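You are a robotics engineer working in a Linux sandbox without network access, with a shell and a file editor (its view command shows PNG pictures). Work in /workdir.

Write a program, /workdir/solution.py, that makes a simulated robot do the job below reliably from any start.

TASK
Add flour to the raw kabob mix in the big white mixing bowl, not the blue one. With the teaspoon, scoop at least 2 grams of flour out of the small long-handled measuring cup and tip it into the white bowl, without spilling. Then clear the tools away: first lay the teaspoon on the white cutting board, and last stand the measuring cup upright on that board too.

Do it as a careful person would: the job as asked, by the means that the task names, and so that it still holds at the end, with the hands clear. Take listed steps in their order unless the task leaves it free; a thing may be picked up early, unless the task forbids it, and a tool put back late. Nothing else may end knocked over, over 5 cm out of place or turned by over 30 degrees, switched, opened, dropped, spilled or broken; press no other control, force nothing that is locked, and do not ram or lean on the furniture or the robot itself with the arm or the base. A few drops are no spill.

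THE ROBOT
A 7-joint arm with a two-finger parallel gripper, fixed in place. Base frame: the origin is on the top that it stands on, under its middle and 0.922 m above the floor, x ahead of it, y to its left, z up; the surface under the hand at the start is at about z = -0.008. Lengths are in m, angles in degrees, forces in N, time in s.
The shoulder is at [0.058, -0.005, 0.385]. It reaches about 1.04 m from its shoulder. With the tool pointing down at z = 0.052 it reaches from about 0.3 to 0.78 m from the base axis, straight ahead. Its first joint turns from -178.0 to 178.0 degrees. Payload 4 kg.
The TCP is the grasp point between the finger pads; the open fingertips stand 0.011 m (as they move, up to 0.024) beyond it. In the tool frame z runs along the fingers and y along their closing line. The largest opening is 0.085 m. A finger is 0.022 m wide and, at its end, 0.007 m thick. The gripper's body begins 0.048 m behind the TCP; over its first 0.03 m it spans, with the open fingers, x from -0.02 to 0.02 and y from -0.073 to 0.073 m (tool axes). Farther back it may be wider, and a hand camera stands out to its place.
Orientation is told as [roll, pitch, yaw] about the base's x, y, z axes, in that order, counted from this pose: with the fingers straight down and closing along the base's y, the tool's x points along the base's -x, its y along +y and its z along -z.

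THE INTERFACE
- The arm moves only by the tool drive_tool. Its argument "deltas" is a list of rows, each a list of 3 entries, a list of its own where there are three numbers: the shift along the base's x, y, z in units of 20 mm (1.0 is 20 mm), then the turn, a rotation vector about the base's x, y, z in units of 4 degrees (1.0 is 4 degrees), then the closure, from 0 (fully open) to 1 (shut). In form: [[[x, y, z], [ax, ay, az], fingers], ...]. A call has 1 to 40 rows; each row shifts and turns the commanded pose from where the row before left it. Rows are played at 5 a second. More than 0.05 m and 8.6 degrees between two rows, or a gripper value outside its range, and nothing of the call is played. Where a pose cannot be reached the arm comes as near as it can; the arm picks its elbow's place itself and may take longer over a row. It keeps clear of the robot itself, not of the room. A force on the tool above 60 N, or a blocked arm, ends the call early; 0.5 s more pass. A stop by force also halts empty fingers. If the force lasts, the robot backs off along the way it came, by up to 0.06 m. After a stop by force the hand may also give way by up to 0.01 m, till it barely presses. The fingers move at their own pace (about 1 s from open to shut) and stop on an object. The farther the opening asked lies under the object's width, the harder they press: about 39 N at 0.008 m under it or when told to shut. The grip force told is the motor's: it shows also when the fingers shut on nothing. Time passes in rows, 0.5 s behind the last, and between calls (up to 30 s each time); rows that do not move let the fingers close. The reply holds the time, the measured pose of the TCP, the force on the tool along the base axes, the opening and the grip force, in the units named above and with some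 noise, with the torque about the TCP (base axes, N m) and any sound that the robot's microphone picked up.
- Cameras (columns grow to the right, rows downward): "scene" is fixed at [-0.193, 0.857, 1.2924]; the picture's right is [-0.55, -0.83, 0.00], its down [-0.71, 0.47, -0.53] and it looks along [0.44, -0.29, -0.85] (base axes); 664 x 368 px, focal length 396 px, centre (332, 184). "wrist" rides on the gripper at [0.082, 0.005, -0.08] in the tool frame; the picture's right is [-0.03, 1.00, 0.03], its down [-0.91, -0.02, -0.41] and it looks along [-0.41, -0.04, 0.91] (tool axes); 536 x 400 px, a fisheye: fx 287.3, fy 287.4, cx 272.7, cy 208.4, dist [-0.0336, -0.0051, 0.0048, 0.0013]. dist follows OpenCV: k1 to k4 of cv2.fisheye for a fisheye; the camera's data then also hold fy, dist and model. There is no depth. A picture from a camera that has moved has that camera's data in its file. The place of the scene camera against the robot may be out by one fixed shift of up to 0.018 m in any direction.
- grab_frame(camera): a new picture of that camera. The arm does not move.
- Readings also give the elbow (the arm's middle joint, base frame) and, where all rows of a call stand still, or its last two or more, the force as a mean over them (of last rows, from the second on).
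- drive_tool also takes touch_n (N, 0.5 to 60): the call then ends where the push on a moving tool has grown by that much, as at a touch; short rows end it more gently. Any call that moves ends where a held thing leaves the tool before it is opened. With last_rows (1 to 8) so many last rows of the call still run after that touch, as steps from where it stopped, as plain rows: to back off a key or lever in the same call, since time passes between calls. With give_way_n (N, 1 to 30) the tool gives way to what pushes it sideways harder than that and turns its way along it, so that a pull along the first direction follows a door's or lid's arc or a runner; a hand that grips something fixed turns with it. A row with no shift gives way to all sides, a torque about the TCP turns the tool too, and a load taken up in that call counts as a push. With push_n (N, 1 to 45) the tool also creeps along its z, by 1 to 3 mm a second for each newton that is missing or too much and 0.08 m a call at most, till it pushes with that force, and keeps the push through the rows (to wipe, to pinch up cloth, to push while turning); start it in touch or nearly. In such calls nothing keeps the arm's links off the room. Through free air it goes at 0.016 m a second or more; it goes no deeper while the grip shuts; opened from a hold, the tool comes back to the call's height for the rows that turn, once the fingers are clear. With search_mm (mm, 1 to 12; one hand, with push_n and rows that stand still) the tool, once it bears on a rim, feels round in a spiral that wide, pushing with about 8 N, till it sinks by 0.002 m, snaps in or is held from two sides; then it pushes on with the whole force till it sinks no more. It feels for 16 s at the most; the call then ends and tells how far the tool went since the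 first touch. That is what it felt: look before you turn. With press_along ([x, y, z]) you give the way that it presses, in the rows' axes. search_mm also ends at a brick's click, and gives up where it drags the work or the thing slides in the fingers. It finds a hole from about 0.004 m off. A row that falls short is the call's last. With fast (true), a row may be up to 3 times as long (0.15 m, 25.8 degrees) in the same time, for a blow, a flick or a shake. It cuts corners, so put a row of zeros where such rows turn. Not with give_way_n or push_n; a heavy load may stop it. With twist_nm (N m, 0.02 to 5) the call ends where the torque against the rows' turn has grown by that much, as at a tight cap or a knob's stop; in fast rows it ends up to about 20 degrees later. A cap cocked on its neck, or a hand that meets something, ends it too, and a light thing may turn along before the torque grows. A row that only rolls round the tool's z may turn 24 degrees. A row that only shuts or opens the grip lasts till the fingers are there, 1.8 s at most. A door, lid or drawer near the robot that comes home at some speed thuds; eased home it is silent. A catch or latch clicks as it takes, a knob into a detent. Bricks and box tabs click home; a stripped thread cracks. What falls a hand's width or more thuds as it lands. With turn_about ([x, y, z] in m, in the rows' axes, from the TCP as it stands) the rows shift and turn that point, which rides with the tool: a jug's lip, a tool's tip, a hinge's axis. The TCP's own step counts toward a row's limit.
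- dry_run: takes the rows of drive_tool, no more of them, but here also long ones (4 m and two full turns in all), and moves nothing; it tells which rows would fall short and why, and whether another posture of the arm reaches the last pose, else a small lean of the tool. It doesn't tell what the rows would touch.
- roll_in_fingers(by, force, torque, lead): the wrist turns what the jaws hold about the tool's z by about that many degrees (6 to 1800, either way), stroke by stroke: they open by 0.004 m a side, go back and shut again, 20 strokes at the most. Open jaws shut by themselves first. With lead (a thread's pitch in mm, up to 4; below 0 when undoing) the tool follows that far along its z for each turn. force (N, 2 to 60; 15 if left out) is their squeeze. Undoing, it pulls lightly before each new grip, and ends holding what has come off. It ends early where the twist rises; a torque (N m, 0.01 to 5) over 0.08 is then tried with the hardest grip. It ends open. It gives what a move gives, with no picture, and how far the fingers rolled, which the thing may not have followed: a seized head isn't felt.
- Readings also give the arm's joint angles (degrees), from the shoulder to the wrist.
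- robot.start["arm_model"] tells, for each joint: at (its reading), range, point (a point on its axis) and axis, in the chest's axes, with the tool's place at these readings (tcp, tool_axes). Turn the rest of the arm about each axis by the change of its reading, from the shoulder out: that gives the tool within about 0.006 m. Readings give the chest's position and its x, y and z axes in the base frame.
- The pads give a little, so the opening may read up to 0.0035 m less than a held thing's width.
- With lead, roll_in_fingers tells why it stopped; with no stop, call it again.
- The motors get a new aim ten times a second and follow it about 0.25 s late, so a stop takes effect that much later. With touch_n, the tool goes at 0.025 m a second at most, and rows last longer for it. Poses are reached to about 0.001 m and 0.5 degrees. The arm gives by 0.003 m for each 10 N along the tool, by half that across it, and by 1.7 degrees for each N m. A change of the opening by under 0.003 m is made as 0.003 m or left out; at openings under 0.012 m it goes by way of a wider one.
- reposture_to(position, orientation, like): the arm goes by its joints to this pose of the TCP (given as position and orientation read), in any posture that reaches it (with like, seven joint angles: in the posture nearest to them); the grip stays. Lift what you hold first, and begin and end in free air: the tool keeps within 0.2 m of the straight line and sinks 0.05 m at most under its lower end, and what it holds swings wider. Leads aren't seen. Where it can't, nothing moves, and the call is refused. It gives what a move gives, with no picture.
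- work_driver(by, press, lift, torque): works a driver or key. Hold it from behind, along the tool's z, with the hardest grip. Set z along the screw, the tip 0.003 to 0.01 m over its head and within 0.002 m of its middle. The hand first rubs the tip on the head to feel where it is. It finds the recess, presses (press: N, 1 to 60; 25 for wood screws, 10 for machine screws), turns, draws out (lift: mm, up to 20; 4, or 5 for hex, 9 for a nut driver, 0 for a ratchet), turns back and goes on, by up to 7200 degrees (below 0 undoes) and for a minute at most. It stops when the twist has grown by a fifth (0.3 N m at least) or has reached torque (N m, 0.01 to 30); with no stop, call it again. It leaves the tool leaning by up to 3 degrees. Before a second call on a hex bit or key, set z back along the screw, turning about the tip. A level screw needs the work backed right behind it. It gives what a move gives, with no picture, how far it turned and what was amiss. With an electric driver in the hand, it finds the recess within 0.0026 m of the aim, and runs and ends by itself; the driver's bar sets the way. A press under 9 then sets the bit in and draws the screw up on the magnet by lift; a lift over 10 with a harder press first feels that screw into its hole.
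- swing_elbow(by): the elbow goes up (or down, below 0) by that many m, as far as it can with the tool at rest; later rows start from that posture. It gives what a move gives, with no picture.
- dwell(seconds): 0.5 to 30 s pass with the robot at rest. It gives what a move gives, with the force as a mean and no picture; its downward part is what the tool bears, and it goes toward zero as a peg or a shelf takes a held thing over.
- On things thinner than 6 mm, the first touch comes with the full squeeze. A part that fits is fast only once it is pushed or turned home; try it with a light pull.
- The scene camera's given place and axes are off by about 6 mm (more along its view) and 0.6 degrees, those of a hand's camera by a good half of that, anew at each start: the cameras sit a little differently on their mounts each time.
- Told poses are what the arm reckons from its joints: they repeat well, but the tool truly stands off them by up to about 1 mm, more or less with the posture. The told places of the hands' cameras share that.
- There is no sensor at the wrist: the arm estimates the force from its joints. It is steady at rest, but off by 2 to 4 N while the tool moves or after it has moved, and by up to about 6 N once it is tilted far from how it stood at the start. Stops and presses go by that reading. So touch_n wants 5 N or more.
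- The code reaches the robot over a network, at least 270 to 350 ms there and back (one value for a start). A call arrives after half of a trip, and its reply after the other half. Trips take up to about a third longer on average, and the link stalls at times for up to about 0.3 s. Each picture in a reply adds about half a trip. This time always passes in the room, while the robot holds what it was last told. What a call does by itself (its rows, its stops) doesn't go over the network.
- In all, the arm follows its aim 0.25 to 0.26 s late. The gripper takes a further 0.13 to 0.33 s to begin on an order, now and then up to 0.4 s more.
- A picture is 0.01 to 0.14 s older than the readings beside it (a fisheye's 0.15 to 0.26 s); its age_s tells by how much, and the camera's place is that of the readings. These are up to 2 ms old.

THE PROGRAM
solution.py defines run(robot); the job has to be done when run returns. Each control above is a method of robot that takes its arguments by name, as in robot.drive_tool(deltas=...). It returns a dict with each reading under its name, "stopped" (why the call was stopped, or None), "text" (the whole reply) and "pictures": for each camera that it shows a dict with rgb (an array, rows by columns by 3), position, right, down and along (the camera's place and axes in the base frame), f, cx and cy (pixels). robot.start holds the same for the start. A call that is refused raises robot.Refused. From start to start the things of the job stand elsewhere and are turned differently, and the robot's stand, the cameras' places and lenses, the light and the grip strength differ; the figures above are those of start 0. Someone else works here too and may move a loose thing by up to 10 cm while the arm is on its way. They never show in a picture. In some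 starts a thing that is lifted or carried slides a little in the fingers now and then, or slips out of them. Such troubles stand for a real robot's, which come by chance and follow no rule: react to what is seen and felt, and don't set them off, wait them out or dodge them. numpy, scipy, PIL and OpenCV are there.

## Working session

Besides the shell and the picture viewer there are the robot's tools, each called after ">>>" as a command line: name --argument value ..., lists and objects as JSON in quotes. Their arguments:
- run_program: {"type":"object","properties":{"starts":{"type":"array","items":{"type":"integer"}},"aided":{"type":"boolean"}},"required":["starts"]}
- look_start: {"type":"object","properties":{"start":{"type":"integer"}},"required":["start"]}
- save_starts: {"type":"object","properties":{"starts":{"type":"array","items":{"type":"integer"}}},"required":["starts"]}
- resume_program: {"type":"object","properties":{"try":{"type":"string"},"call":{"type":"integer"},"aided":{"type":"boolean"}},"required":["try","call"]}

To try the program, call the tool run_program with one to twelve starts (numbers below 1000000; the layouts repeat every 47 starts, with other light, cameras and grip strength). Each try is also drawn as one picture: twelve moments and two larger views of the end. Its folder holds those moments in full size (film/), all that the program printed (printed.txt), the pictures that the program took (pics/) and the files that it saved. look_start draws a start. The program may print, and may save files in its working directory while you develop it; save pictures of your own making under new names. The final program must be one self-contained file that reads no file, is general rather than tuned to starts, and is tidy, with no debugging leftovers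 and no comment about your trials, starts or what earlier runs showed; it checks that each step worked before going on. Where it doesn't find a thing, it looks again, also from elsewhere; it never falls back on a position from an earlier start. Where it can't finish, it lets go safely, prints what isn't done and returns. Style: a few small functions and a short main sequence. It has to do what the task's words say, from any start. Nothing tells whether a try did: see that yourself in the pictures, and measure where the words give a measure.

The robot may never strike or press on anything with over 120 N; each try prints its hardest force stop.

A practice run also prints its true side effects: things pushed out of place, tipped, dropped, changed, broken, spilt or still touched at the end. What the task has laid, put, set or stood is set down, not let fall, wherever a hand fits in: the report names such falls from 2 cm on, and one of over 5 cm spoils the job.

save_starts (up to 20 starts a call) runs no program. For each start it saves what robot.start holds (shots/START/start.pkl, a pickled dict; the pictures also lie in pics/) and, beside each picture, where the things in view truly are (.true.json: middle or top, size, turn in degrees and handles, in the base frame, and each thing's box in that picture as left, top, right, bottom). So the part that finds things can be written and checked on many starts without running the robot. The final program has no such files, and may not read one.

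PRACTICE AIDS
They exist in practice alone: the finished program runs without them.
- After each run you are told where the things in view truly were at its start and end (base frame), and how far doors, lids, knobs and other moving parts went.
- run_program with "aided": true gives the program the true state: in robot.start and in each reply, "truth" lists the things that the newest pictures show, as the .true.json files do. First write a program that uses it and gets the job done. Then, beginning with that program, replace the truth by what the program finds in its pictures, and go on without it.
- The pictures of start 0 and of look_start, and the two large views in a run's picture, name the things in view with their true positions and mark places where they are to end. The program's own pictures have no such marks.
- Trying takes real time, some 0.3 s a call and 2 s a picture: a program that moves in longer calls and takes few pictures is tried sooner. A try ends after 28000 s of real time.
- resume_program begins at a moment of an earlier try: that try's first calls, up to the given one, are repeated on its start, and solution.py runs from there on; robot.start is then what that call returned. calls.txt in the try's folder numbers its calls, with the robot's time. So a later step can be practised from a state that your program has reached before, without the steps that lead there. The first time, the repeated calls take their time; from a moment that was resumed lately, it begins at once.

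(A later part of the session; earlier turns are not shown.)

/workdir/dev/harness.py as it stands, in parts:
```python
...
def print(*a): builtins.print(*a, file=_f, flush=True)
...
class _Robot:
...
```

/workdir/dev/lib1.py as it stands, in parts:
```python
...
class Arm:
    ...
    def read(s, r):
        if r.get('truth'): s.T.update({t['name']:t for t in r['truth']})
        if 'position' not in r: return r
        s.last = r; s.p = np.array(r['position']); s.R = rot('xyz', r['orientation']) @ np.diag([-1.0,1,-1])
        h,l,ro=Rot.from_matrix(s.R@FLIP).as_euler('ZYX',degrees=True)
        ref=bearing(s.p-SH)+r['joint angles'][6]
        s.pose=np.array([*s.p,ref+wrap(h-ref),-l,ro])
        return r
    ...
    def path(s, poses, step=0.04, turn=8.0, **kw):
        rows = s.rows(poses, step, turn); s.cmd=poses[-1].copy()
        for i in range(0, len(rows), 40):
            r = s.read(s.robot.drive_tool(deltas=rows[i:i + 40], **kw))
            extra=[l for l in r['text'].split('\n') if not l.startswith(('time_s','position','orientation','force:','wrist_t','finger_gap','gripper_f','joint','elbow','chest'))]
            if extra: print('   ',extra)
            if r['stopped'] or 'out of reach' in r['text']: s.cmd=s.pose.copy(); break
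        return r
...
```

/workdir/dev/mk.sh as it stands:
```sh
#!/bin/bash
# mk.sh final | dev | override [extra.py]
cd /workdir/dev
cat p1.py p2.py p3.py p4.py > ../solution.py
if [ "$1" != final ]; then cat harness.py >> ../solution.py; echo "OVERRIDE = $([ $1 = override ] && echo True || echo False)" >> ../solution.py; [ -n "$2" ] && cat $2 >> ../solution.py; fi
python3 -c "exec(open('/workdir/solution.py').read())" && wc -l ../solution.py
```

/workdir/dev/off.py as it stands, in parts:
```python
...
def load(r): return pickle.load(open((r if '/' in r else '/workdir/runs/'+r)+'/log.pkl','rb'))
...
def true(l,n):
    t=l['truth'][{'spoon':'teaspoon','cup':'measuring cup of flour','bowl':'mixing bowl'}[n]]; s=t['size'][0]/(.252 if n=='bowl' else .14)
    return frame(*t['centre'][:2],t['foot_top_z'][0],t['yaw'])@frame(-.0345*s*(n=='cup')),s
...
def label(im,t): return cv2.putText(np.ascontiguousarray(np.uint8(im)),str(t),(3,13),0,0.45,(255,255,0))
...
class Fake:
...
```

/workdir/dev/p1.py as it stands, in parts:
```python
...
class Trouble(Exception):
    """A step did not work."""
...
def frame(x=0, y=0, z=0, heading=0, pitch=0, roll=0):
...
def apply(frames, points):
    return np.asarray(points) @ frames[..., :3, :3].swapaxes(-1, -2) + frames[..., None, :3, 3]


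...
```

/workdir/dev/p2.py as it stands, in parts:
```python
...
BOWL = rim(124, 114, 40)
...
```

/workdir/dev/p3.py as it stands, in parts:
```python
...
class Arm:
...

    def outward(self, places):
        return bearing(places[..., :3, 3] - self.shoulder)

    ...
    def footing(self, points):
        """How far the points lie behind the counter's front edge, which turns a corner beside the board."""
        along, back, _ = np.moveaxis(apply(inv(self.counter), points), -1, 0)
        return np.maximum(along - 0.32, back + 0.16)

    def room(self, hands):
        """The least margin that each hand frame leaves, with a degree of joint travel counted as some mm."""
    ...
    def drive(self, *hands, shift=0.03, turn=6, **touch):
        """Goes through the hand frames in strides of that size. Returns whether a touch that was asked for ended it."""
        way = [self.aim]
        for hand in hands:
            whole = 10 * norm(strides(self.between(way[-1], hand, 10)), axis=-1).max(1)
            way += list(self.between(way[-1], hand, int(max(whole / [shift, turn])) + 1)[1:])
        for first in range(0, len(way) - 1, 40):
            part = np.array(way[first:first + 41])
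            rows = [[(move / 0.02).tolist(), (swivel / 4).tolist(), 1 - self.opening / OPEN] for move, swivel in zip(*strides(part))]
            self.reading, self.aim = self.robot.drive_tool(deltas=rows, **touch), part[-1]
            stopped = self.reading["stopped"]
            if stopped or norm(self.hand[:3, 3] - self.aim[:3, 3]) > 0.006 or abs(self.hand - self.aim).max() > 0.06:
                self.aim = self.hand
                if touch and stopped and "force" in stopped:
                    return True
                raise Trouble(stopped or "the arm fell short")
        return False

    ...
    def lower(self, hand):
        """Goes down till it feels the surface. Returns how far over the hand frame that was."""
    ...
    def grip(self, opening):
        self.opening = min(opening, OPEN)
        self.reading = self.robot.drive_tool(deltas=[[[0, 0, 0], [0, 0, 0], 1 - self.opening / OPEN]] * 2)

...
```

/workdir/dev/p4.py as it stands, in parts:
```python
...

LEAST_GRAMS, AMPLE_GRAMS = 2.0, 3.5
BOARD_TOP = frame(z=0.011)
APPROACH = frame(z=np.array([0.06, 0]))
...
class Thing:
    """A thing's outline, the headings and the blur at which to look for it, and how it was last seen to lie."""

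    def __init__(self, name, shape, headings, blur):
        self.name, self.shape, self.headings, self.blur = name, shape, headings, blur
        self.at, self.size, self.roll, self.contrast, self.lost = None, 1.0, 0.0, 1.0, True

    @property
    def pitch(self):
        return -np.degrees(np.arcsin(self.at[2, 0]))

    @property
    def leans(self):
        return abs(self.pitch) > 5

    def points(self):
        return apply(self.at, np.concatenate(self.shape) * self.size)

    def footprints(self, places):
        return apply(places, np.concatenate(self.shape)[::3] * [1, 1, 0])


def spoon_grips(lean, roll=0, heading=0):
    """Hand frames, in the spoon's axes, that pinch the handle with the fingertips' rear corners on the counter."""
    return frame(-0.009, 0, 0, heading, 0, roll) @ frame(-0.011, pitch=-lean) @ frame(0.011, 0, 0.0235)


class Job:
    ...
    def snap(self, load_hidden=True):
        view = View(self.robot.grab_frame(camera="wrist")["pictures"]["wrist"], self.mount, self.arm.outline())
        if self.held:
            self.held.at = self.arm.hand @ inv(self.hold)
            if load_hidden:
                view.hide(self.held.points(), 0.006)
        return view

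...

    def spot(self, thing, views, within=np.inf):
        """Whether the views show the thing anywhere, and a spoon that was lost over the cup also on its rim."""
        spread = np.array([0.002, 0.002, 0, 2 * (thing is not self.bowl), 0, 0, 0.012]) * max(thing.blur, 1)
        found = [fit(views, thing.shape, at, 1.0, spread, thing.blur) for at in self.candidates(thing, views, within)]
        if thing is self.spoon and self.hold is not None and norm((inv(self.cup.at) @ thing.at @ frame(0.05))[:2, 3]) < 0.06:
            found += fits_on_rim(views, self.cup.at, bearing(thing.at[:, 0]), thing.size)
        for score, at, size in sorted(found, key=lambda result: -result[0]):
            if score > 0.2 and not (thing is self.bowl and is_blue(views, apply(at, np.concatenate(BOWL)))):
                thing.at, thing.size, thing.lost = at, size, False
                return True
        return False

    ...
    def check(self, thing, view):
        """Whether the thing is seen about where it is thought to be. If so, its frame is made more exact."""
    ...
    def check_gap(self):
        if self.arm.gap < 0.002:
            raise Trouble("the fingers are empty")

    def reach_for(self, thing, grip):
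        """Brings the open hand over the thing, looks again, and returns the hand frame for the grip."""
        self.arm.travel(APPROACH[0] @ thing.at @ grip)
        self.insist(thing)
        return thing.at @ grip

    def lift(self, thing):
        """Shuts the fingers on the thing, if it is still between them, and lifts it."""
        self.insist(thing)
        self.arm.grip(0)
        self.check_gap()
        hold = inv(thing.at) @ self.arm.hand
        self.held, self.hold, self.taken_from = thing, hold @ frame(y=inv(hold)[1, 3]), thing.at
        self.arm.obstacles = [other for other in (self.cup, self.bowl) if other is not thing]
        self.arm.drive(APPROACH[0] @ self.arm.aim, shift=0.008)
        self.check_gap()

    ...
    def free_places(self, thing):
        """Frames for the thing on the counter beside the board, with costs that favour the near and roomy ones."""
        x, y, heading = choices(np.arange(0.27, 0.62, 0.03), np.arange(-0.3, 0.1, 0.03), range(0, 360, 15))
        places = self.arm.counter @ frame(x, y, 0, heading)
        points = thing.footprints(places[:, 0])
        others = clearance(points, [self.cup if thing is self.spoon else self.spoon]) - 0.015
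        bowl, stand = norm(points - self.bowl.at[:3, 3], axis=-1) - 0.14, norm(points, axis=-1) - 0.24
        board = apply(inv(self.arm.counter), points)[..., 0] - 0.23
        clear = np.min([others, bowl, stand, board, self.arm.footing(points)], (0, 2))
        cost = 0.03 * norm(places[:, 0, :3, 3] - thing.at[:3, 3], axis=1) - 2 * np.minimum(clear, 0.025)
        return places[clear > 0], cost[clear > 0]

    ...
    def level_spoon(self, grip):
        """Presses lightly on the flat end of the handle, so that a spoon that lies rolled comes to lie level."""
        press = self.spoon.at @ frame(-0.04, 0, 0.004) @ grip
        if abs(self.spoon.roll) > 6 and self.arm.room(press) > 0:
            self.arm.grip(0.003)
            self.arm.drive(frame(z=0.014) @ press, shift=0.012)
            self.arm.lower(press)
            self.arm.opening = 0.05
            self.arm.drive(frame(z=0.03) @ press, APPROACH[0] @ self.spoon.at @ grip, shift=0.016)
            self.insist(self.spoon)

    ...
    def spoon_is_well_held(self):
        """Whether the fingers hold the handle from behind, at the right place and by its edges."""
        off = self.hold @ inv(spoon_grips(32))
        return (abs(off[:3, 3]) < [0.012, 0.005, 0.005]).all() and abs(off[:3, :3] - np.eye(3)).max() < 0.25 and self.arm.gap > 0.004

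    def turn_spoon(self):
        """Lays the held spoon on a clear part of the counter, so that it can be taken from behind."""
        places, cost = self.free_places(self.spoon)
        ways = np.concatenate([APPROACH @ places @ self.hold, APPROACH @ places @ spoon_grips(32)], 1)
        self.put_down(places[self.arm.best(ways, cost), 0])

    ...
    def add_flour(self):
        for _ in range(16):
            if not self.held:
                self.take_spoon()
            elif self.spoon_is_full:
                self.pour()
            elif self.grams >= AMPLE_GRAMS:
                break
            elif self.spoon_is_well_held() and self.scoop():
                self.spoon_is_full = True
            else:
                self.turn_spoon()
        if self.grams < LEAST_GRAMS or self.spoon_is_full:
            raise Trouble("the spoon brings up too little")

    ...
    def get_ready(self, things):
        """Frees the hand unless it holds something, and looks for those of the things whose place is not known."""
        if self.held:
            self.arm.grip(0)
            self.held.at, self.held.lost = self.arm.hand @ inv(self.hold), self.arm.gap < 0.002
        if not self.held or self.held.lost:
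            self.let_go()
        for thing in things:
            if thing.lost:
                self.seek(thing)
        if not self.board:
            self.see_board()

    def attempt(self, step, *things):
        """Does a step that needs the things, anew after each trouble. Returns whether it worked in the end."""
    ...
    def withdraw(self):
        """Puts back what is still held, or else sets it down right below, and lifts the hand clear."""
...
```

>>> resume_program --try "023_start31" --call 98 --aided true

```text
start 31: the program ran to its end; ended at 295 s after 22 calls; force stops 0; side effects: teaspoon is still touched; picture: runs/026_start31/film.png
truly, at the start (base frame, m): teaspoon middle [0.384, 0.314, 0.006], turned 123.0 degrees; measuring cup of flour middle [0.497, 0.402, 0.021], turned 58.0 degrees; mixing bowl middle [0.588, 0.156, 0.057], turned 158.0 degrees; cutting board middle [0.245, 0.78, 0.005], turned -40.0 degrees; bamboo skewer middle [0.347, 0.604, 0.013], turned 50.0 degrees; bamboo skewer middle [0.36, 0.597, 0.013], turned 48.0 degrees; bamboo skewer middle [0.343, 0.611, 0.013], turned 51.0 degrees; bamboo skewer middle [0.356, 0.604, 0.013], turned 49.0 degrees; bamboo skewer middle [0.34, 0.618, 0.013], turned 52.0 degrees; piece of green pepper middle [0.296, 0.688, 0.022], turned -102.0 degrees; piece of green pepper middle [0.251, 0.723, 0.02], turned -42.0 degrees; tomato wedge middle [0.354, 0.698, 0.025], turned 120.0 degrees; piece of green pepper middle [0.332, 0.711, 0.023], turned -105.0 degrees; piece of green pepper middle [0.303, 0.748, 0.019], turned -65.0 degrees; piece of green pepper middle [0.255, 0.764, 0.024], turned -76.0 degrees; short zucchini piece middle [0.205, 0.767,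 0.023], turned -168.0 degrees
truly, at the end (base frame, m): teaspoon middle [0.355, 0.278, 0.08], turned -56.0 degrees; measuring cup of flour middle [0.498, 0.404, 0.021], turned 61.0 degrees; mixing bowl middle [0.588, 0.156, 0.057], turned 158.0 degrees; cutting board middle [0.245, 0.78, 0.005], turned -40.0 degrees; raw kabob mix middle [0.588, 0.155, 0.025]; bamboo skewer middle [0.36, 0.597, 0.013], turned 48.0 degrees; bamboo skewer middle [0.347, 0.604, 0.013], turned 50.0 degrees; bamboo skewer middle [0.356, 0.604, 0.013], turned 49.0 degrees; bamboo skewer middle [0.343, 0.611, 0.013], turned 51.0 degrees; bamboo skewer middle [0.34, 0.618, 0.013], turned 52.0 degrees; pastry brush middle [0.458, -0.054, 0.004], turned 141.0 degrees; piece of green pepper middle [0.296, 0.688, 0.022], turned -102.0 degrees; tomato wedge middle [0.354, 0.698, 0.025], turned 120.0 degrees; piece of green pepper middle [0.332, 0.711, 0.023], turned -105.0 degrees; piece of red onion middle [0.445, 0.708, 0.019], turned 60.0 degrees; piece of green pepper middle [0.251, 0.723, 0.02], turned -42.0 degrees
shut 278.9 0.0073 75.2 0.0256 ([0.355, 0.279, 0.006], 5, -57.0)
up0 False 280.4 0.0073 75.4 0.0334 ([0.355, 0.279, 0.013], 5, -57.0)
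up1 False 281.9 0.0073 75.3 0.0402 ([0.355, 0.279, 0.02], 5, -57.0)
up2 False 283.4 0.0073 75.3 0.048 ([0.355, 0.279, 0.028], 5, -57.0)
up3 False 284.9 0.0073 75.0 0.0551 ([0.355, 0.279, 0.035], 5, -57.0)
up4 False 286.4 0.0073 74.9 0.0632 ([0.355, 0.278, 0.043], 5, -57.0)
up5 False 287.9 0.0073 75.3 0.0701 ([0.355, 0.279, 0.05], 5, -57.0)
up6 False 289.5 0.0073 74.4 0.0783 ([0.356, 0.279, 0.058], 5, -57.0)
up7 False 291.0 0.0073 75.6 0.0852 ([0.356, 0.279, 0.066], 5, -56.0)
up8 False 292.5 0.0073 75.5 0.0928 ([0.355, 0.279, 0.073], 5, -56.0)
up9 False 294.0 0.0073 75.0 0.1001 ([0.355, 0.278, 0.08], 5, -56.0)
```

```bash
cd /workdir/dev; ./mk.sh dev; cat > t25.py <<'E'
from off import *
import re
ims=[]
for r in sorted(glob.glob('/workdir/runs/01[4-8]*')+glob.glob('/workdir/runs/02[1-3]*')):
    try: T=open(r+'/dbg.txt').read().split('\n')
    except Exception: continue
    out=[]
    for k,t in enumerate(T):
        if 'take_spoon/lift/insist' in t and t.startswith('#') and 'True' in T[k+1]:
            nxt=[u for u in T[k+1:] if u.startswith('#')]
            if not nxt: continue
            n=nxt[0]; gap=float(n.split()[-1]); roll=T[k+1].split()[-1]
            out.append('%s:%s'%(roll,'slip' if gap>.02 else '%.1f'%(gap*1000)))
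    side=[int(t.split()[0][1:]) for t in T if t.startswith('#') and float(t.split()[-1])<.0045]
    print(r[14:],' '.join(out),side)
    if side:
        L=load(r); ims+= [label(np.uint8(255*(L[i]['pic']['rgb']/255)**.7),'%s %d %.4f'%(r[14:],i,L[i]['gap'])) for i in (side[0],min(side[-1]+1,len(L)-1))]
while len(ims)%4: ims.append(ims[0]*0)
cv2.imwrite('m.png',cv2.resize(np.vstack([np.hstack(ims[i:i+4]) for i in range(0,len(ims),4)]),None,fx=.75,fy=.75)[...,::-1])
E
python3 t25.py
```

```text
1041 ../solution.py
014_start1 9:slip -4:slip 0:slip []
014_start13 -6:slip -1:7.3 []
014_start14 3:7.3 []
014_start18 -1:7.2 []
014_start2 -1:7.2 2:7.2 []
014_start20 -3:7.2 -17:7.2 []
014_start27  []
014_start33 4:7.2 []
018_start15 -4:7.2 []
018_start3 -5:7.1 []
018_start4  []
018_start48  []
018_start5  []
018_start60 3:slip 1:slip -1:7.2 []
018_start8 0:slip -4:6.7 5:7.1 6:slip 3:7.1 []
018_start9 0:7.2 []
021_start12 3:7.3 []
021_start16 -1:slip -2:7.3 4:7.3 []
021_start17 -1:slip -1:7.1 2:7.1 []
021_start19 8:slip -2:7.1 []
021_start21 2:slip 1:7.3 []
021_start27 -2:slip -2:slip 20:slip 8:6.4 4:6.9 []
021_start48 2:slip -1:6.9 []
021_start7 -3:slip 0:7.2 []
022_start100 -1:slip -4:7.2 []
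022_start104 2:7.2 []
022_start105 -1:7.2 []
022_start108 10:7.0 -1:slip -4:7.0 -5:7.0 []
022_start112 -2:7.2 []
022_start114 -2:slip 6:6.7 []
022_start116 -2:slip 4:7.3 []
022_start117 -1:7.2 []
022_start118 -2:slip -1:6.9 []
022_start119 -3:7.1 []
022_start94 0:7.2 []
022_start96 7:slip 3:6.8 7:7.2 []
023_start121 -7:slip 1:7.3 []
023_start26 -5:7.1 []
023_start27 -2:slip -1:6.4 []
023_start28 0:6.7 []
023_start29 -1:7.3 []
023_start30 -3:slip -4:7.0 []
023_start31 -1:7.3 0:slip -2:slip -3:slip 11:2.4 -6:slip -8:slip 9:slip -11:slip 7:slip 0:slip 18:slip 9:slip -6:slip 3:slip 3:slip -1:slip 1:slip 1:slip [44]
023_start74 6:slip 8:6.7 10:6.7 []
```

View /workdir/dev/m.png

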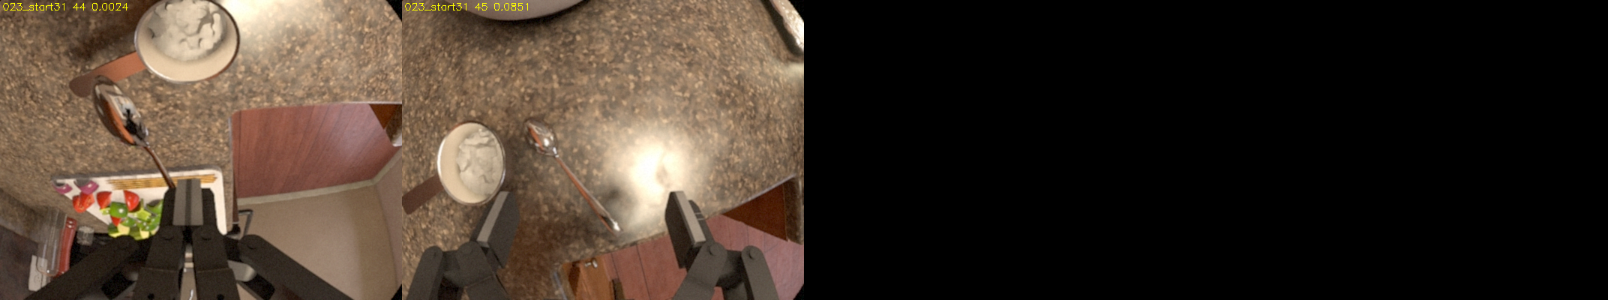

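```bash
cd /workdir && grep -v look_at runs/023_start26/dbg.txt | cut -c1-150 | sed -n '1,50p'; python3 - <<'E'
import sys; sys.path.insert(0,'dev')
from off import *
for n in range(36):
    T=[]
    for f in glob.glob(f'/workdir/shots/{n}/pics/*.true.json'):
        J=json.load(open(f)); T+=J if isinstance(J,list) else J['things']
    print([t.get('tilt') for t in T if t['name']=='teaspoon'][0],end=' ')
E
```

```text
    calib [-3.5  1.2  4.2] -0.0003 {}
    spot white bowl True [0.39 0.1  0.1 ] (array([ 0.691, -0.067]), 0.977) 0
    spot measuring cup True [0.64 0.16 0.14] (array([ 0.471, -0.117]), 0.989) 0
    spot teaspoon True [0.3  0.16 0.12] (array([0.379, 0.031]), 1.003) 0
    board {}
    best take_spoon room 17 [[-40.0, 53.0, 98.0], [-42.0, 50.0, 102.0]]
#8 take_spoon/reach_for/insist 75.0 [ 33  70  -4  56 -36  51  97] 0.0852
    check teaspoon False [0.05] (array([0.379, 0.031]), 1.003) 0
Trouble: the teaspoon is not where it was
    spot teaspoon True [0.34 0.13 0.12] (array([0.47 , 0.003]), 0.991) 0
    best take_spoon room 7 [[-28.0, 57.0, 94.0], [-30.0, 53.0, 96.0]]
#12 take_spoon/reach_for/insist 110.8 [ 28  69  -4  54 -24  55  92] 0.0852
    check teaspoon True [0.31] (array([0.47 , 0.005]), 0.977) -6
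    lower 0.4
#13 take_spoon/lift/insist 119.7 [ 29  74  -4  53 -25  50  93] 0.0245
    check teaspoon True [0.32] (array([0.471, 0.004]), 0.964) -5
    best scoop room 21 [[-47.0, 50.0, -62.0], [23.0, 83.0, -134.0]]
#14 attempt/add_flour/scoop 138.7 [ 24  54  -4  84 -44  48 -64] 0.0071
    hold [0.43] [-0.8 -0.5 -1.7] [ 0.1  7.3 -1.9] None None
#15 add_flour/scoop/insist 138.7 [ 24  54  -4  84 -44  48 -64] 0.0071
    check measuring cup True [0.54] (array([ 0.471, -0.119]), 0.989) 0
    best way_to_pour room 30 [[25.0, 88.0, -123.0], [-79.0, 46.0, -44.0]]
#16 attempt/add_flour/pour 160.1 [ 58  60  33  65   1  53 -78] 0.0068
    hold [0.39] [-0.6 -0.2 -1.9] [-0.8  8.1 -2.8] None None
    check white bowl True [0.42] (array([ 0.692, -0.067]), 0.977) 0
#17 attempt/add_flour/pour 173.2 [ 58  61  34  65   1  54 -78] 0.0068
    weigh 2.75
    best scoop room 18 [[23.0, 89.0, 36.0], [-72.0, 27.0, 136.0]]
#18 attempt/add_flour/scoop 184.3 [50 67  1 50 23 88 36] 0.0068
    hold [0.48] [-1.3 -0.2 -1.4] [-1.4  7.7 -3. ] None None
#19 add_flour/scoop/insist 184.3 [50 67  1 50 23 88 36] 0.0068
    check measuring cup True [0.53] (array([ 0.47 , -0.118]), 0.989) 0
    best way_to_pour room 32 [[-53.0, 33.0, 112.0], [69.0, 57.0, 56.0]]
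#20 attempt/add_flour/pour 205.3 [-12  53 -34  88  10  25  49] 0.0068
    hold [0.41] [-2.   0.1 -2.1] [-1.5  9.9 -3.9] None None
    check white bowl True [0.39] (array([ 0.695, -0.072]), 0.977) 0
#21 attempt/add_flour/pour 219.0 [-12  52 -33  88   7  25  51] 0.0068
    weigh 2.12
    best lay_spoon room 29 [[-21.0, 40.0, 61.0], [-23.0, 35.0, 64.0]]
#22 attempt/lay_spoon/put_down 232.5 [ 72  68 -28  59  19  38  37] 0.0068
    unchanged 1.0 11472
    lower -0.5
#23 attempt/lay_spoon/put_down 247.1 [ 72  68 -28  59  19  39  37] 0.0848
    check teaspoon True [0.54] (array([-0.109, -0.11 ]), 0.982) 3
    best plan_cup room 9 [[-0.0, 42.0, 115.0], [-0.0, 63.0, -1.0]]
#26 move_cup/reach_for/insist 270.9 [ 40  57  -1  77   1  46 115] 0.0848
    check measuring cup True [0.52] (array([ 0.47 , -0.117]), 0.989) 0
#27 move_cup/lift/insist 275.2 [ 40  63   0  76   0  41 116] 0.0848
    check measuring cup True [0.44] (array([ 0.471, -0.116]), 0.989) 0
    best plan_cup room 34 [[0.0, 63.0, -1.0], [0.0, 63.0, -1.0]]
0 0 0 0 0 0 0 0 0 0 0 0 0 0 0 0 0 0 0 0 0 0 0 0 0 0 0 0 0 0 0 0 0 0 0 0 
```

```bash
cd /workdir/dev && python3 - <<'E'
def rep(a,b):
    global s
    assert s.count(a)==1,(s.count(a),a)
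    s=s.replace(a,b)
s=open('p3.py').read()
rep("return np.maximum(along - 0.32, back + 0.16)","return np.maximum(along - 0.34, back + 0.16)")
rep('''    def outward(self, places):
''','''    @property
    def cramped(self):
        """Whether the elbow can reach the cupboards."""
        return self.counter is not None and apply(inv(self.counter), [self.shoulder])[0, 1] + self.links[0] > 0

    def outward(self, places):
''')
rep('''        for first in range(0, len(way) - 1, 40):
            part = np.array(way[first:first + 41])
''','''        count = 5 if self.cramped and not touch else 40
        for first in range(0, len(way) - 1, count):
            if self.cramped and abs(self.reading["joint angles"][2]) > 12:
                with suppress(self.robot.Refused):
                    self.reading = self.robot.swing_elbow(by=0.2)
            part = np.array(way[first:first + count + 1])
''')
open('p3.py','w').write(s)
s=open('p4.py').read()
rep("LEAST_GRAMS, AMPLE_GRAMS = 2.0, 3.5","LEAST_GRAMS, ENOUGH_GRAMS, AMPLE_GRAMS = 2.0, 2.9, 3.5")
rep('''            elif self.grams >= AMPLE_GRAMS:
''','''            elif self.grams >= (AMPLE_GRAMS if self.spoon_is_well_held() else ENOUGH_GRAMS):
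''')
rep('''        clear = np.min([others, bowl, stand, board, self.arm.footing(points)], (0, 2))
''','''        clear = np.min([others, bowl, stand, board, self.arm.footing(points) / 3], (0, 2))
''')
rep('''        if abs(self.spoon.roll) > 6 and self.arm.room(press) > 0:
''','''        if abs(self.spoon.roll) > 6 and self.arm.room(press) > 0 and self.arm.footing(self.spoon.points()).min() > 0:
''')
rep('''        self.arm.grip(0)
        self.check_gap()
        hold =''','''        self.arm.grip(0)
        if self.arm.is_empty:
            thing.at, thing.lost = None, True
            raise Trouble(f"the fingers shut on no {thing.name}")
        hold =''')
rep('''        if self.arm.gap < 0.002:
            raise Trouble("the fingers are empty")''','''        if self.arm.is_empty:
            raise Trouble("the fingers are empty")''')
rep("inv(self.hold), self.arm.gap < 0.002","inv(self.hold), self.arm.is_empty")
rep('''        if thing is self.spoon and self.hold is not None and norm((inv(self.cup.at) @ thing.at @ frame(0.05))[:2, 3]) < 0.06:
''','''        if thing is self.spoon and self.spoon_is_over_cup():
''')
rep('''    def spot(self, thing''','''    def spoon_is_over_cup(self):
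        spoon, cup = self.spoon.at, self.cup.at
        return spoon is not None and cup is not None and norm((inv(cup) @ spoon @ frame(0.05))[:2, 3]) < 0.06

    def spot(self, thing''')
rep('''        """Lays the held spoon on a clear part of the counter, so that it can be taken from behind."""
''','''        """Lays the held spoon on a clear part of the counter, so that it lies face up and can be taken from behind."""
        if self.arm.gap < ON_EDGE:
            self.hold, self.spoon.roll = frame(roll=-30 * np.sign(self.spoon.roll)) @ self.hold, 0
''')
rep("and self.arm.gap > 0.004","and self.arm.gap > ON_EDGE")
rep("BOARD_TOP = frame","ON_EDGE = 0.004  # The fingers shut farther than this on a spoon that has rolled onto its side.\nBOARD_TOP = frame")
open('p4.py','w').write(s)
s=open('p3.py').read()
rep('''    @property
    def height(self):
''','''    @property
    def is_empty(self):
        return self.gap < 0.0012

    @property
    def height(self):
''')
open('p3.py','w').write(s)
E
cat > mkres.py <<'E'
"""mkres.py RUN INDEX [python lines]: writes x_res.py, which restores the job's state of that logged picture."""
from off import *
l=load(sys.argv[1])[int(sys.argv[2])]
A=lambda x:'None' if x is None else 'np.array(%r)'%np.array(x).tolist()
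s='''
def _survey(j):
    j.mount, j.arm.counter, j.hold = %s, %s, %s
'''%(A(l['mount']),A(l['counter']),A(l['hold']))
for k,n in (('spoon','teaspoon'),('cup','measuring cup'),('bowl','white bowl')):
    s+='    j.%s.at, j.%s.size, j.%s.lost = %s, %r, False\n'%(k,k,k,A(l['est'][n][0]),float(l['est'][n][1]))
    if l['held']==n: s+='    j.held, j.taken_from, j.arm.opening = j.%s, None, 0\n'%k
for t in sys.argv[3:]: s+='    '+t+'\n'
s+='Job.survey = _survey\n'
s+='_init = _Robot.__init__\ndef _init2(s, r):\n    _init(s, r); s.start = {**r.drive_tool(deltas=[[[0,0,0],[0,0,0],%d]]), "pictures": r.grab_frame(camera="wrist")["pictures"], "arm_model": %r}\n_Robot.__init__ = _init2\n'%(bool(l['held']),Fake(int(sys.argv[1].split('start')[1])%47).start['arm_model'])
open('x_res.py','w').write(s)
E
python3 mkres.py 023_start31 44 'j.spoon.roll = 11' 'j.turn_spoon()' 'j.grams = 2.0' && ./mk.sh dev x_res.py; grep -e " 469.8 s" -e " 470.1 s" ../runs/023_start31/calls.txt; grep -h "^#" ../runs/023_start31/dbg.txt | awk '{print $NF}' | sort | uniq -c | head -4; OMP_NUM_THREADS=1 python3 dry.py '[27,1,7,15,19,21,22,24,30]' '[0]' | cut -c1-200
```

```text
1078 ../solution.py
171 469.8 s drive_tool
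      1 0.0024
      2 0.0059
      3 0.0063
      1 0.0066
1 0 cupb 0.197 cup r 0.58 [ 0.45 -0.25] takeon:19 turnon:17 takeon:17 scooop:26 way_ur:26 lay_on:24 planup:5 planup:23 [50.]
27 0 cupb 0.037 planup:9(q6 -10) planup:22 cup r 0.39 [0.45 0.03] takeon:19 turnon:17 takeon:17 scooop:14 way_ur:28 lay_on:29 planup:9 planup:26 [-100.]
7 0 cupb 0.072 cup r 0.64 [ 0.45 -0.05] takeon:19 turnon:17 takeon:17 scooop:26 way_ur:40 lay_on:29 planup:10 planup:31 [-90.]
15 0 cupb 0.117 cup r 0.47 [ 0.46 -0.27] takeon:19 turnon:17 takeon:17 scooop:20 way_ur:30 lay_on:29 planup:9 planup:25 [-80.]
19 0 cupb 0.083 cup r 0.72 [ 0.45 -0.  ] takeon:19 turnon:17 takeon:17 scooop:26 way_ur:41 lay_on:29 planup:9 planup:34 [-100.]
21 0 cupb 0.095 cup r 0.69 [ 0.46 -0.03] takeon:19 turnon:13 takeon:18 scooop:25 way_ur:19 lay_on:30 planup:9 planup:31 [-100.]
22 0 cupb 0.065 cup r 0.71 [0.46 0.02] takeon:19 turnon:17 takeon:17 scooop:25 way_ur:28 lay_on:29 planup:9 planup:33 [-100.]
24 0 cupb 0.122 cup r 0.69 [ 0.53 -0.07] takeon:19 turnon:17 takeon:17 scooop:26 way_ur:25 lay_on:29 planup:9 planup:34 [-100.]
30 0 cupb 0.163 cup r 0.69 [ 0.46 -0.13] takeon:19 turnon:17 takeon:17 scooop:26 way_ur:23 lay_on:29 planup:7 planup:11 [-100.]
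```

>>> resume_program --try "023_start31" --call 171 --aided true

```text
start 31: the program ran to its end; ended at 515 s after 12 calls; force stops 0; side effects: none; picture: runs/027_start31/film.png
truly, at the start (base frame, m): teaspoon middle [0.384, 0.314, 0.006], turned 123.0 degrees; measuring cup of flour middle [0.497, 0.402, 0.021], turned 58.0 degrees; mixing bowl middle [0.588, 0.156, 0.057], turned 158.0 degrees; cutting board middle [0.245, 0.78, 0.005], turned -40.0 degrees; bamboo skewer middle [0.347, 0.604, 0.013], turned 50.0 degrees; bamboo skewer middle [0.36, 0.597, 0.013], turned 48.0 degrees; bamboo skewer middle [0.343, 0.611, 0.013], turned 51.0 degrees; bamboo skewer middle [0.356, 0.604, 0.013], turned 49.0 degrees; bamboo skewer middle [0.34, 0.618, 0.013], turned 52.0 degrees; piece of green pepper middle [0.296, 0.688, 0.022], turned -102.0 degrees; piece of green pepper middle [0.251, 0.723, 0.02], turned -42.0 degrees; tomato wedge middle [0.354, 0.698, 0.025], turned 120.0 degrees; piece of green pepper middle [0.332, 0.711, 0.023], turned -105.0 degrees; piece of green pepper middle [0.303, 0.748, 0.019], turned -65.0 degrees; piece of green pepper middle [0.255, 0.764, 0.024], turned -76.0 degrees; short zucchini piece middle [0.205, 0.767, 0.023], turned -168.0 degrees
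truly, at the end (base frame, m): teaspoon middle [0.352, 0.305, 0.006], turned -82.0 degrees; measuring cup of flour middle [0.498, 0.404, 0.021], turned 61.0 degrees; mixing bowl middle [0.588, 0.156, 0.057], turned 158.0 degrees; cutting board middle [0.245, 0.78, 0.005], turned -40.0 degrees; bamboo skewer middle [0.36, 0.597, 0.013], turned 48.0 degrees; bamboo skewer middle [0.356, 0.604, 0.013], turned 49.0 degrees; bamboo skewer middle [0.347, 0.604, 0.013], turned 50.0 degrees; bamboo skewer middle [0.343, 0.611, 0.013], turned 51.0 degrees; bamboo skewer middle [0.34, 0.618, 0.013], turned 52.0 degrees; piece of red onion middle [0.445, 0.708, 0.019], turned 60.0 degrees; tomato wedge middle [0.354, 0.698, 0.025], turned 120.0 degrees; tomato wedge middle [0.398, 0.739, 0.025], turned -72.0 degrees; piece of green pepper middle [0.332, 0.711, 0.023], turned -105.0 degrees; piece of green pepper middle [0.296, 0.688, 0.022], turned -102.0 degrees; piece of red onion middle [0.486, 0.761, 0.019], turned 40.0 degrees; tomato wedge middle [0.428, 0.768, 0.025], turned -65.0 degrees
EXCEPTION
```

```bash
cd /workdir && grep -v look_at runs/027_start31/dbg.txt | cut -c1-170 | head -50
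```

```text
    best turn_spoon room 12 [[42.0, 78.0, -74.0], [63.0, 31.0, -115.0]]
Trouble: the fingers are empty
    best turn_spoon room 12 [[42.0, 78.0, -74.0], [63.0, 31.0, -115.0]]
Trouble: the fingers are empty
    best turn_spoon room 12 [[42.0, 78.0, -74.0], [63.0, 31.0, -115.0]]
Trouble: the fingers are empty
    best turn_spoon room 12 [[42.0, 78.0, -74.0], [63.0, 31.0, -115.0]]
Trouble: the fingers are empty
    best turn_spoon room 12 [[42.0, 78.0, -74.0], [63.0, 31.0, -115.0]]
Trouble: the fingers are empty
    best turn_spoon room 12 [[42.0, 78.0, -74.0], [63.0, 31.0, -115.0]]
Trouble: the fingers are empty
    best turn_spoon room 12 [[42.0, 78.0, -74.0], [63.0, 31.0, -115.0]]
Trouble: the fingers are empty
    best turn_spoon room 12 [[42.0, 78.0, -74.0], [63.0, 31.0, -115.0]]
Trouble: the fingers are empty
    best turn_spoon room 12 [[42.0, 78.0, -74.0], [63.0, 31.0, -115.0]]
Trouble: the fingers are empty
    best turn_spoon room 12 [[42.0, 78.0, -74.0], [63.0, 31.0, -115.0]]
Trouble: the fingers are empty
Traceback (most recent call last):
  File "solution.py", line 1059, in run
    try: _run(_Robot(robot))
         ~~~~^^^^^^^^^^^^^^^
  File "solution.py", line 978, in run
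    if not job.attempt(job.survey):
           ~~~~~~~~~~~^^^^^^^^^^^^
  File "solution.py", line 961, in attempt
    self.withdraw()
    ~~~~~~~~~~~~~^^
  File "solution.py", line 968, in withdraw
    self.put_down(self.taken_from)
    ~~~~~~~~~~~~~^^^^^^^^^^^^^^^^^
  File "solution.py", line 746, in put_down
    thing, hand = self.held, place @ self.hold
                             ~~~~~~^~~~~~~~~~~
ValueError: matmul: Input operand 0 does not have enough dimensions (has 0, gufunc core with signature (n?,k),(k,m?)->(n?,m?) requires 1)

END [] []
```

```bash
cd /workdir/dev && cat > x_side.py <<'E'
def _run(robot):
    j = Job(robot); j.attempt(j.survey); j.board = 1; j.candidates = lambda t, v, w, f=j.candidates: (setattr(j, 'board', None), f(t, v, w), setattr(j, 'board', 1))[1]
    for sign in (1, -1, 1, -1, 1, -1):
        try:
            j.get_ready([j.spoon])
            j.reach_for(j.spoon, spoon_grips(32)); j.arm.grip(0.014)
            grip = frame(0.008, 0, 0.009, 0, 0, sign * 24) @ frame(z=-0.009) @ spoon_grips(32)
            j.arm.drive(frame(z=0.02) @ j.spoon.at @ grip, shift=0.012); j.arm.lower(frame(z=0.004) @ j.spoon.at @ grip)
            j.arm.grip(0); j.arm.drive(APPROACH[0] @ j.arm.aim, shift=0.008); j.check_gap()
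            j.held, j.hold, j.spoon.roll = j.spoon, frame(0.008) @ spoon_grips(32), -sign * 20
            j.snap(); print('TEST gap', j.arm.gap, 'tilt', _T['teaspoon']['tilt'])
            j.turn_spoon()
        except Trouble as e: print('Trouble', e)
        j.snap(); print('TEST after', _T['teaspoon']['tilt'])
    j.withdraw()
E
./mk.sh dev x_side.py
```

```text
1078 ../solution.py
```

>>> run_program --starts '[104]' --aided true

```text
start 104: the program ran to its end; ended at 346 s after 155 calls; force stops 0; side effects: none; picture: runs/028_start104/film.png
truly, at the start (base frame, m): teaspoon middle [0.6, 0.498, 0.005], turned -27.0 degrees; measuring cup of flour middle [0.574, 0.343, 0.02], turned -20.0 degrees; mixing bowl middle [0.724, 0.144, 0.056], turned 34.0 degrees; cutting board middle [0.341, 0.76, 0.004], turned -47.0 degrees; raw kabob mix middle [0.723, 0.144, 0.024]
truly, at the end (base frame, m): teaspoon middle [0.578, 0.498, 0.005], turned -33.0 degrees; measuring cup of flour middle [0.574, 0.343, 0.02], turned -20.0 degrees; mixing bowl middle [0.724, 0.144, 0.056], turned 34.0 degrees; cutting board middle [0.341, 0.76, 0.004], turned -47.0 degrees; bamboo skewer middle [0.435, 0.568, 0.012], turned 41.0 degrees; bamboo skewer middle [0.432, 0.575, 0.012], turned 42.0 degrees; bamboo skewer middle [0.423, 0.577, 0.012], turned 43.0 degrees; bamboo skewer middle [0.42, 0.584, 0.012], turned 44.0 degrees; bamboo skewer middle [0.417, 0.591, 0.012], turned 45.0 degrees; piece of red onion middle [0.527, 0.663, 0.018], turned 53.0 degrees; tomato wedge middle [0.439, 0.666, 0.024], turned 113.0 degrees; piece of green pepper middle [0.419, 0.681, 0.022], turned -111.0 degrees; piece of green pepper middle [0.382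, 0.664, 0.021], turned -108.0 degrees; tomato wedge middle [0.485, 0.699, 0.024], turned -79.0 degrees; piece of red onion middle [0.572, 0.708, 0.018], turned 33.0 degrees; tomato wedge middle [0.517, 0.723, 0.024], turned -72.0 degrees
```

```bash
cd /workdir && grep -e TEST -e Trouble -e lower -e STOP -e Error -e TEXT runs/028_start104/dbg.txt | cut -c1-170 | head -50
```

```text
    lower 0.7
TEST gap 0.0032 tilt 58
    lower 8.2
TEST after 18
    lower 0.8
TEST gap 0.0032 tilt 64
    lower 7.8
TEST after 13
    lower 0.7
TEST gap 0.0027 tilt 62
    lower 7.5
TEST after 13
    lower 0.6
TEST gap 0.0068 tilt 10
    lower 3.7
TEST after 18
    lower 0.6
TEST gap 0.0064 tilt 1
    lower 5.8
TEST after 18
    TEXT drive_tool out of reach, approached as far as the arm can: row 2 (row 2: the arm is stretched; short by 0.004 m and 1.0 degrees) [58.6, 91.4, 2.8, 6.7, 28.3, 89.
Trouble the arm fell short
TEST after 18
```

```bash
cd /workdir/dev; cat > x_cal.py <<'E'
AMPLE_GRAMS = 2.9
def _run(robot):
    j = Job(robot); j.attempt(j.survey)
    fake = Thing("fake", BOWL, [0], 1); fake.at = j.spoon.at; real = j.bowl; way, check = j.way_to_pour, j.check
    def way2():
        j.bowl = fake
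        try: return way()
        finally: j.bowl = real
    j.way_to_pour = way2; j.check = lambda t, v: t is real or check(t, v)
    j.attempt(j.add_flour, j.cup, j.spoon); builtins.print('ESTIMATE', round(j.grams, 2))
E
./mk.sh dev x_cal.py
```

```text
1073 ../solution.py
```

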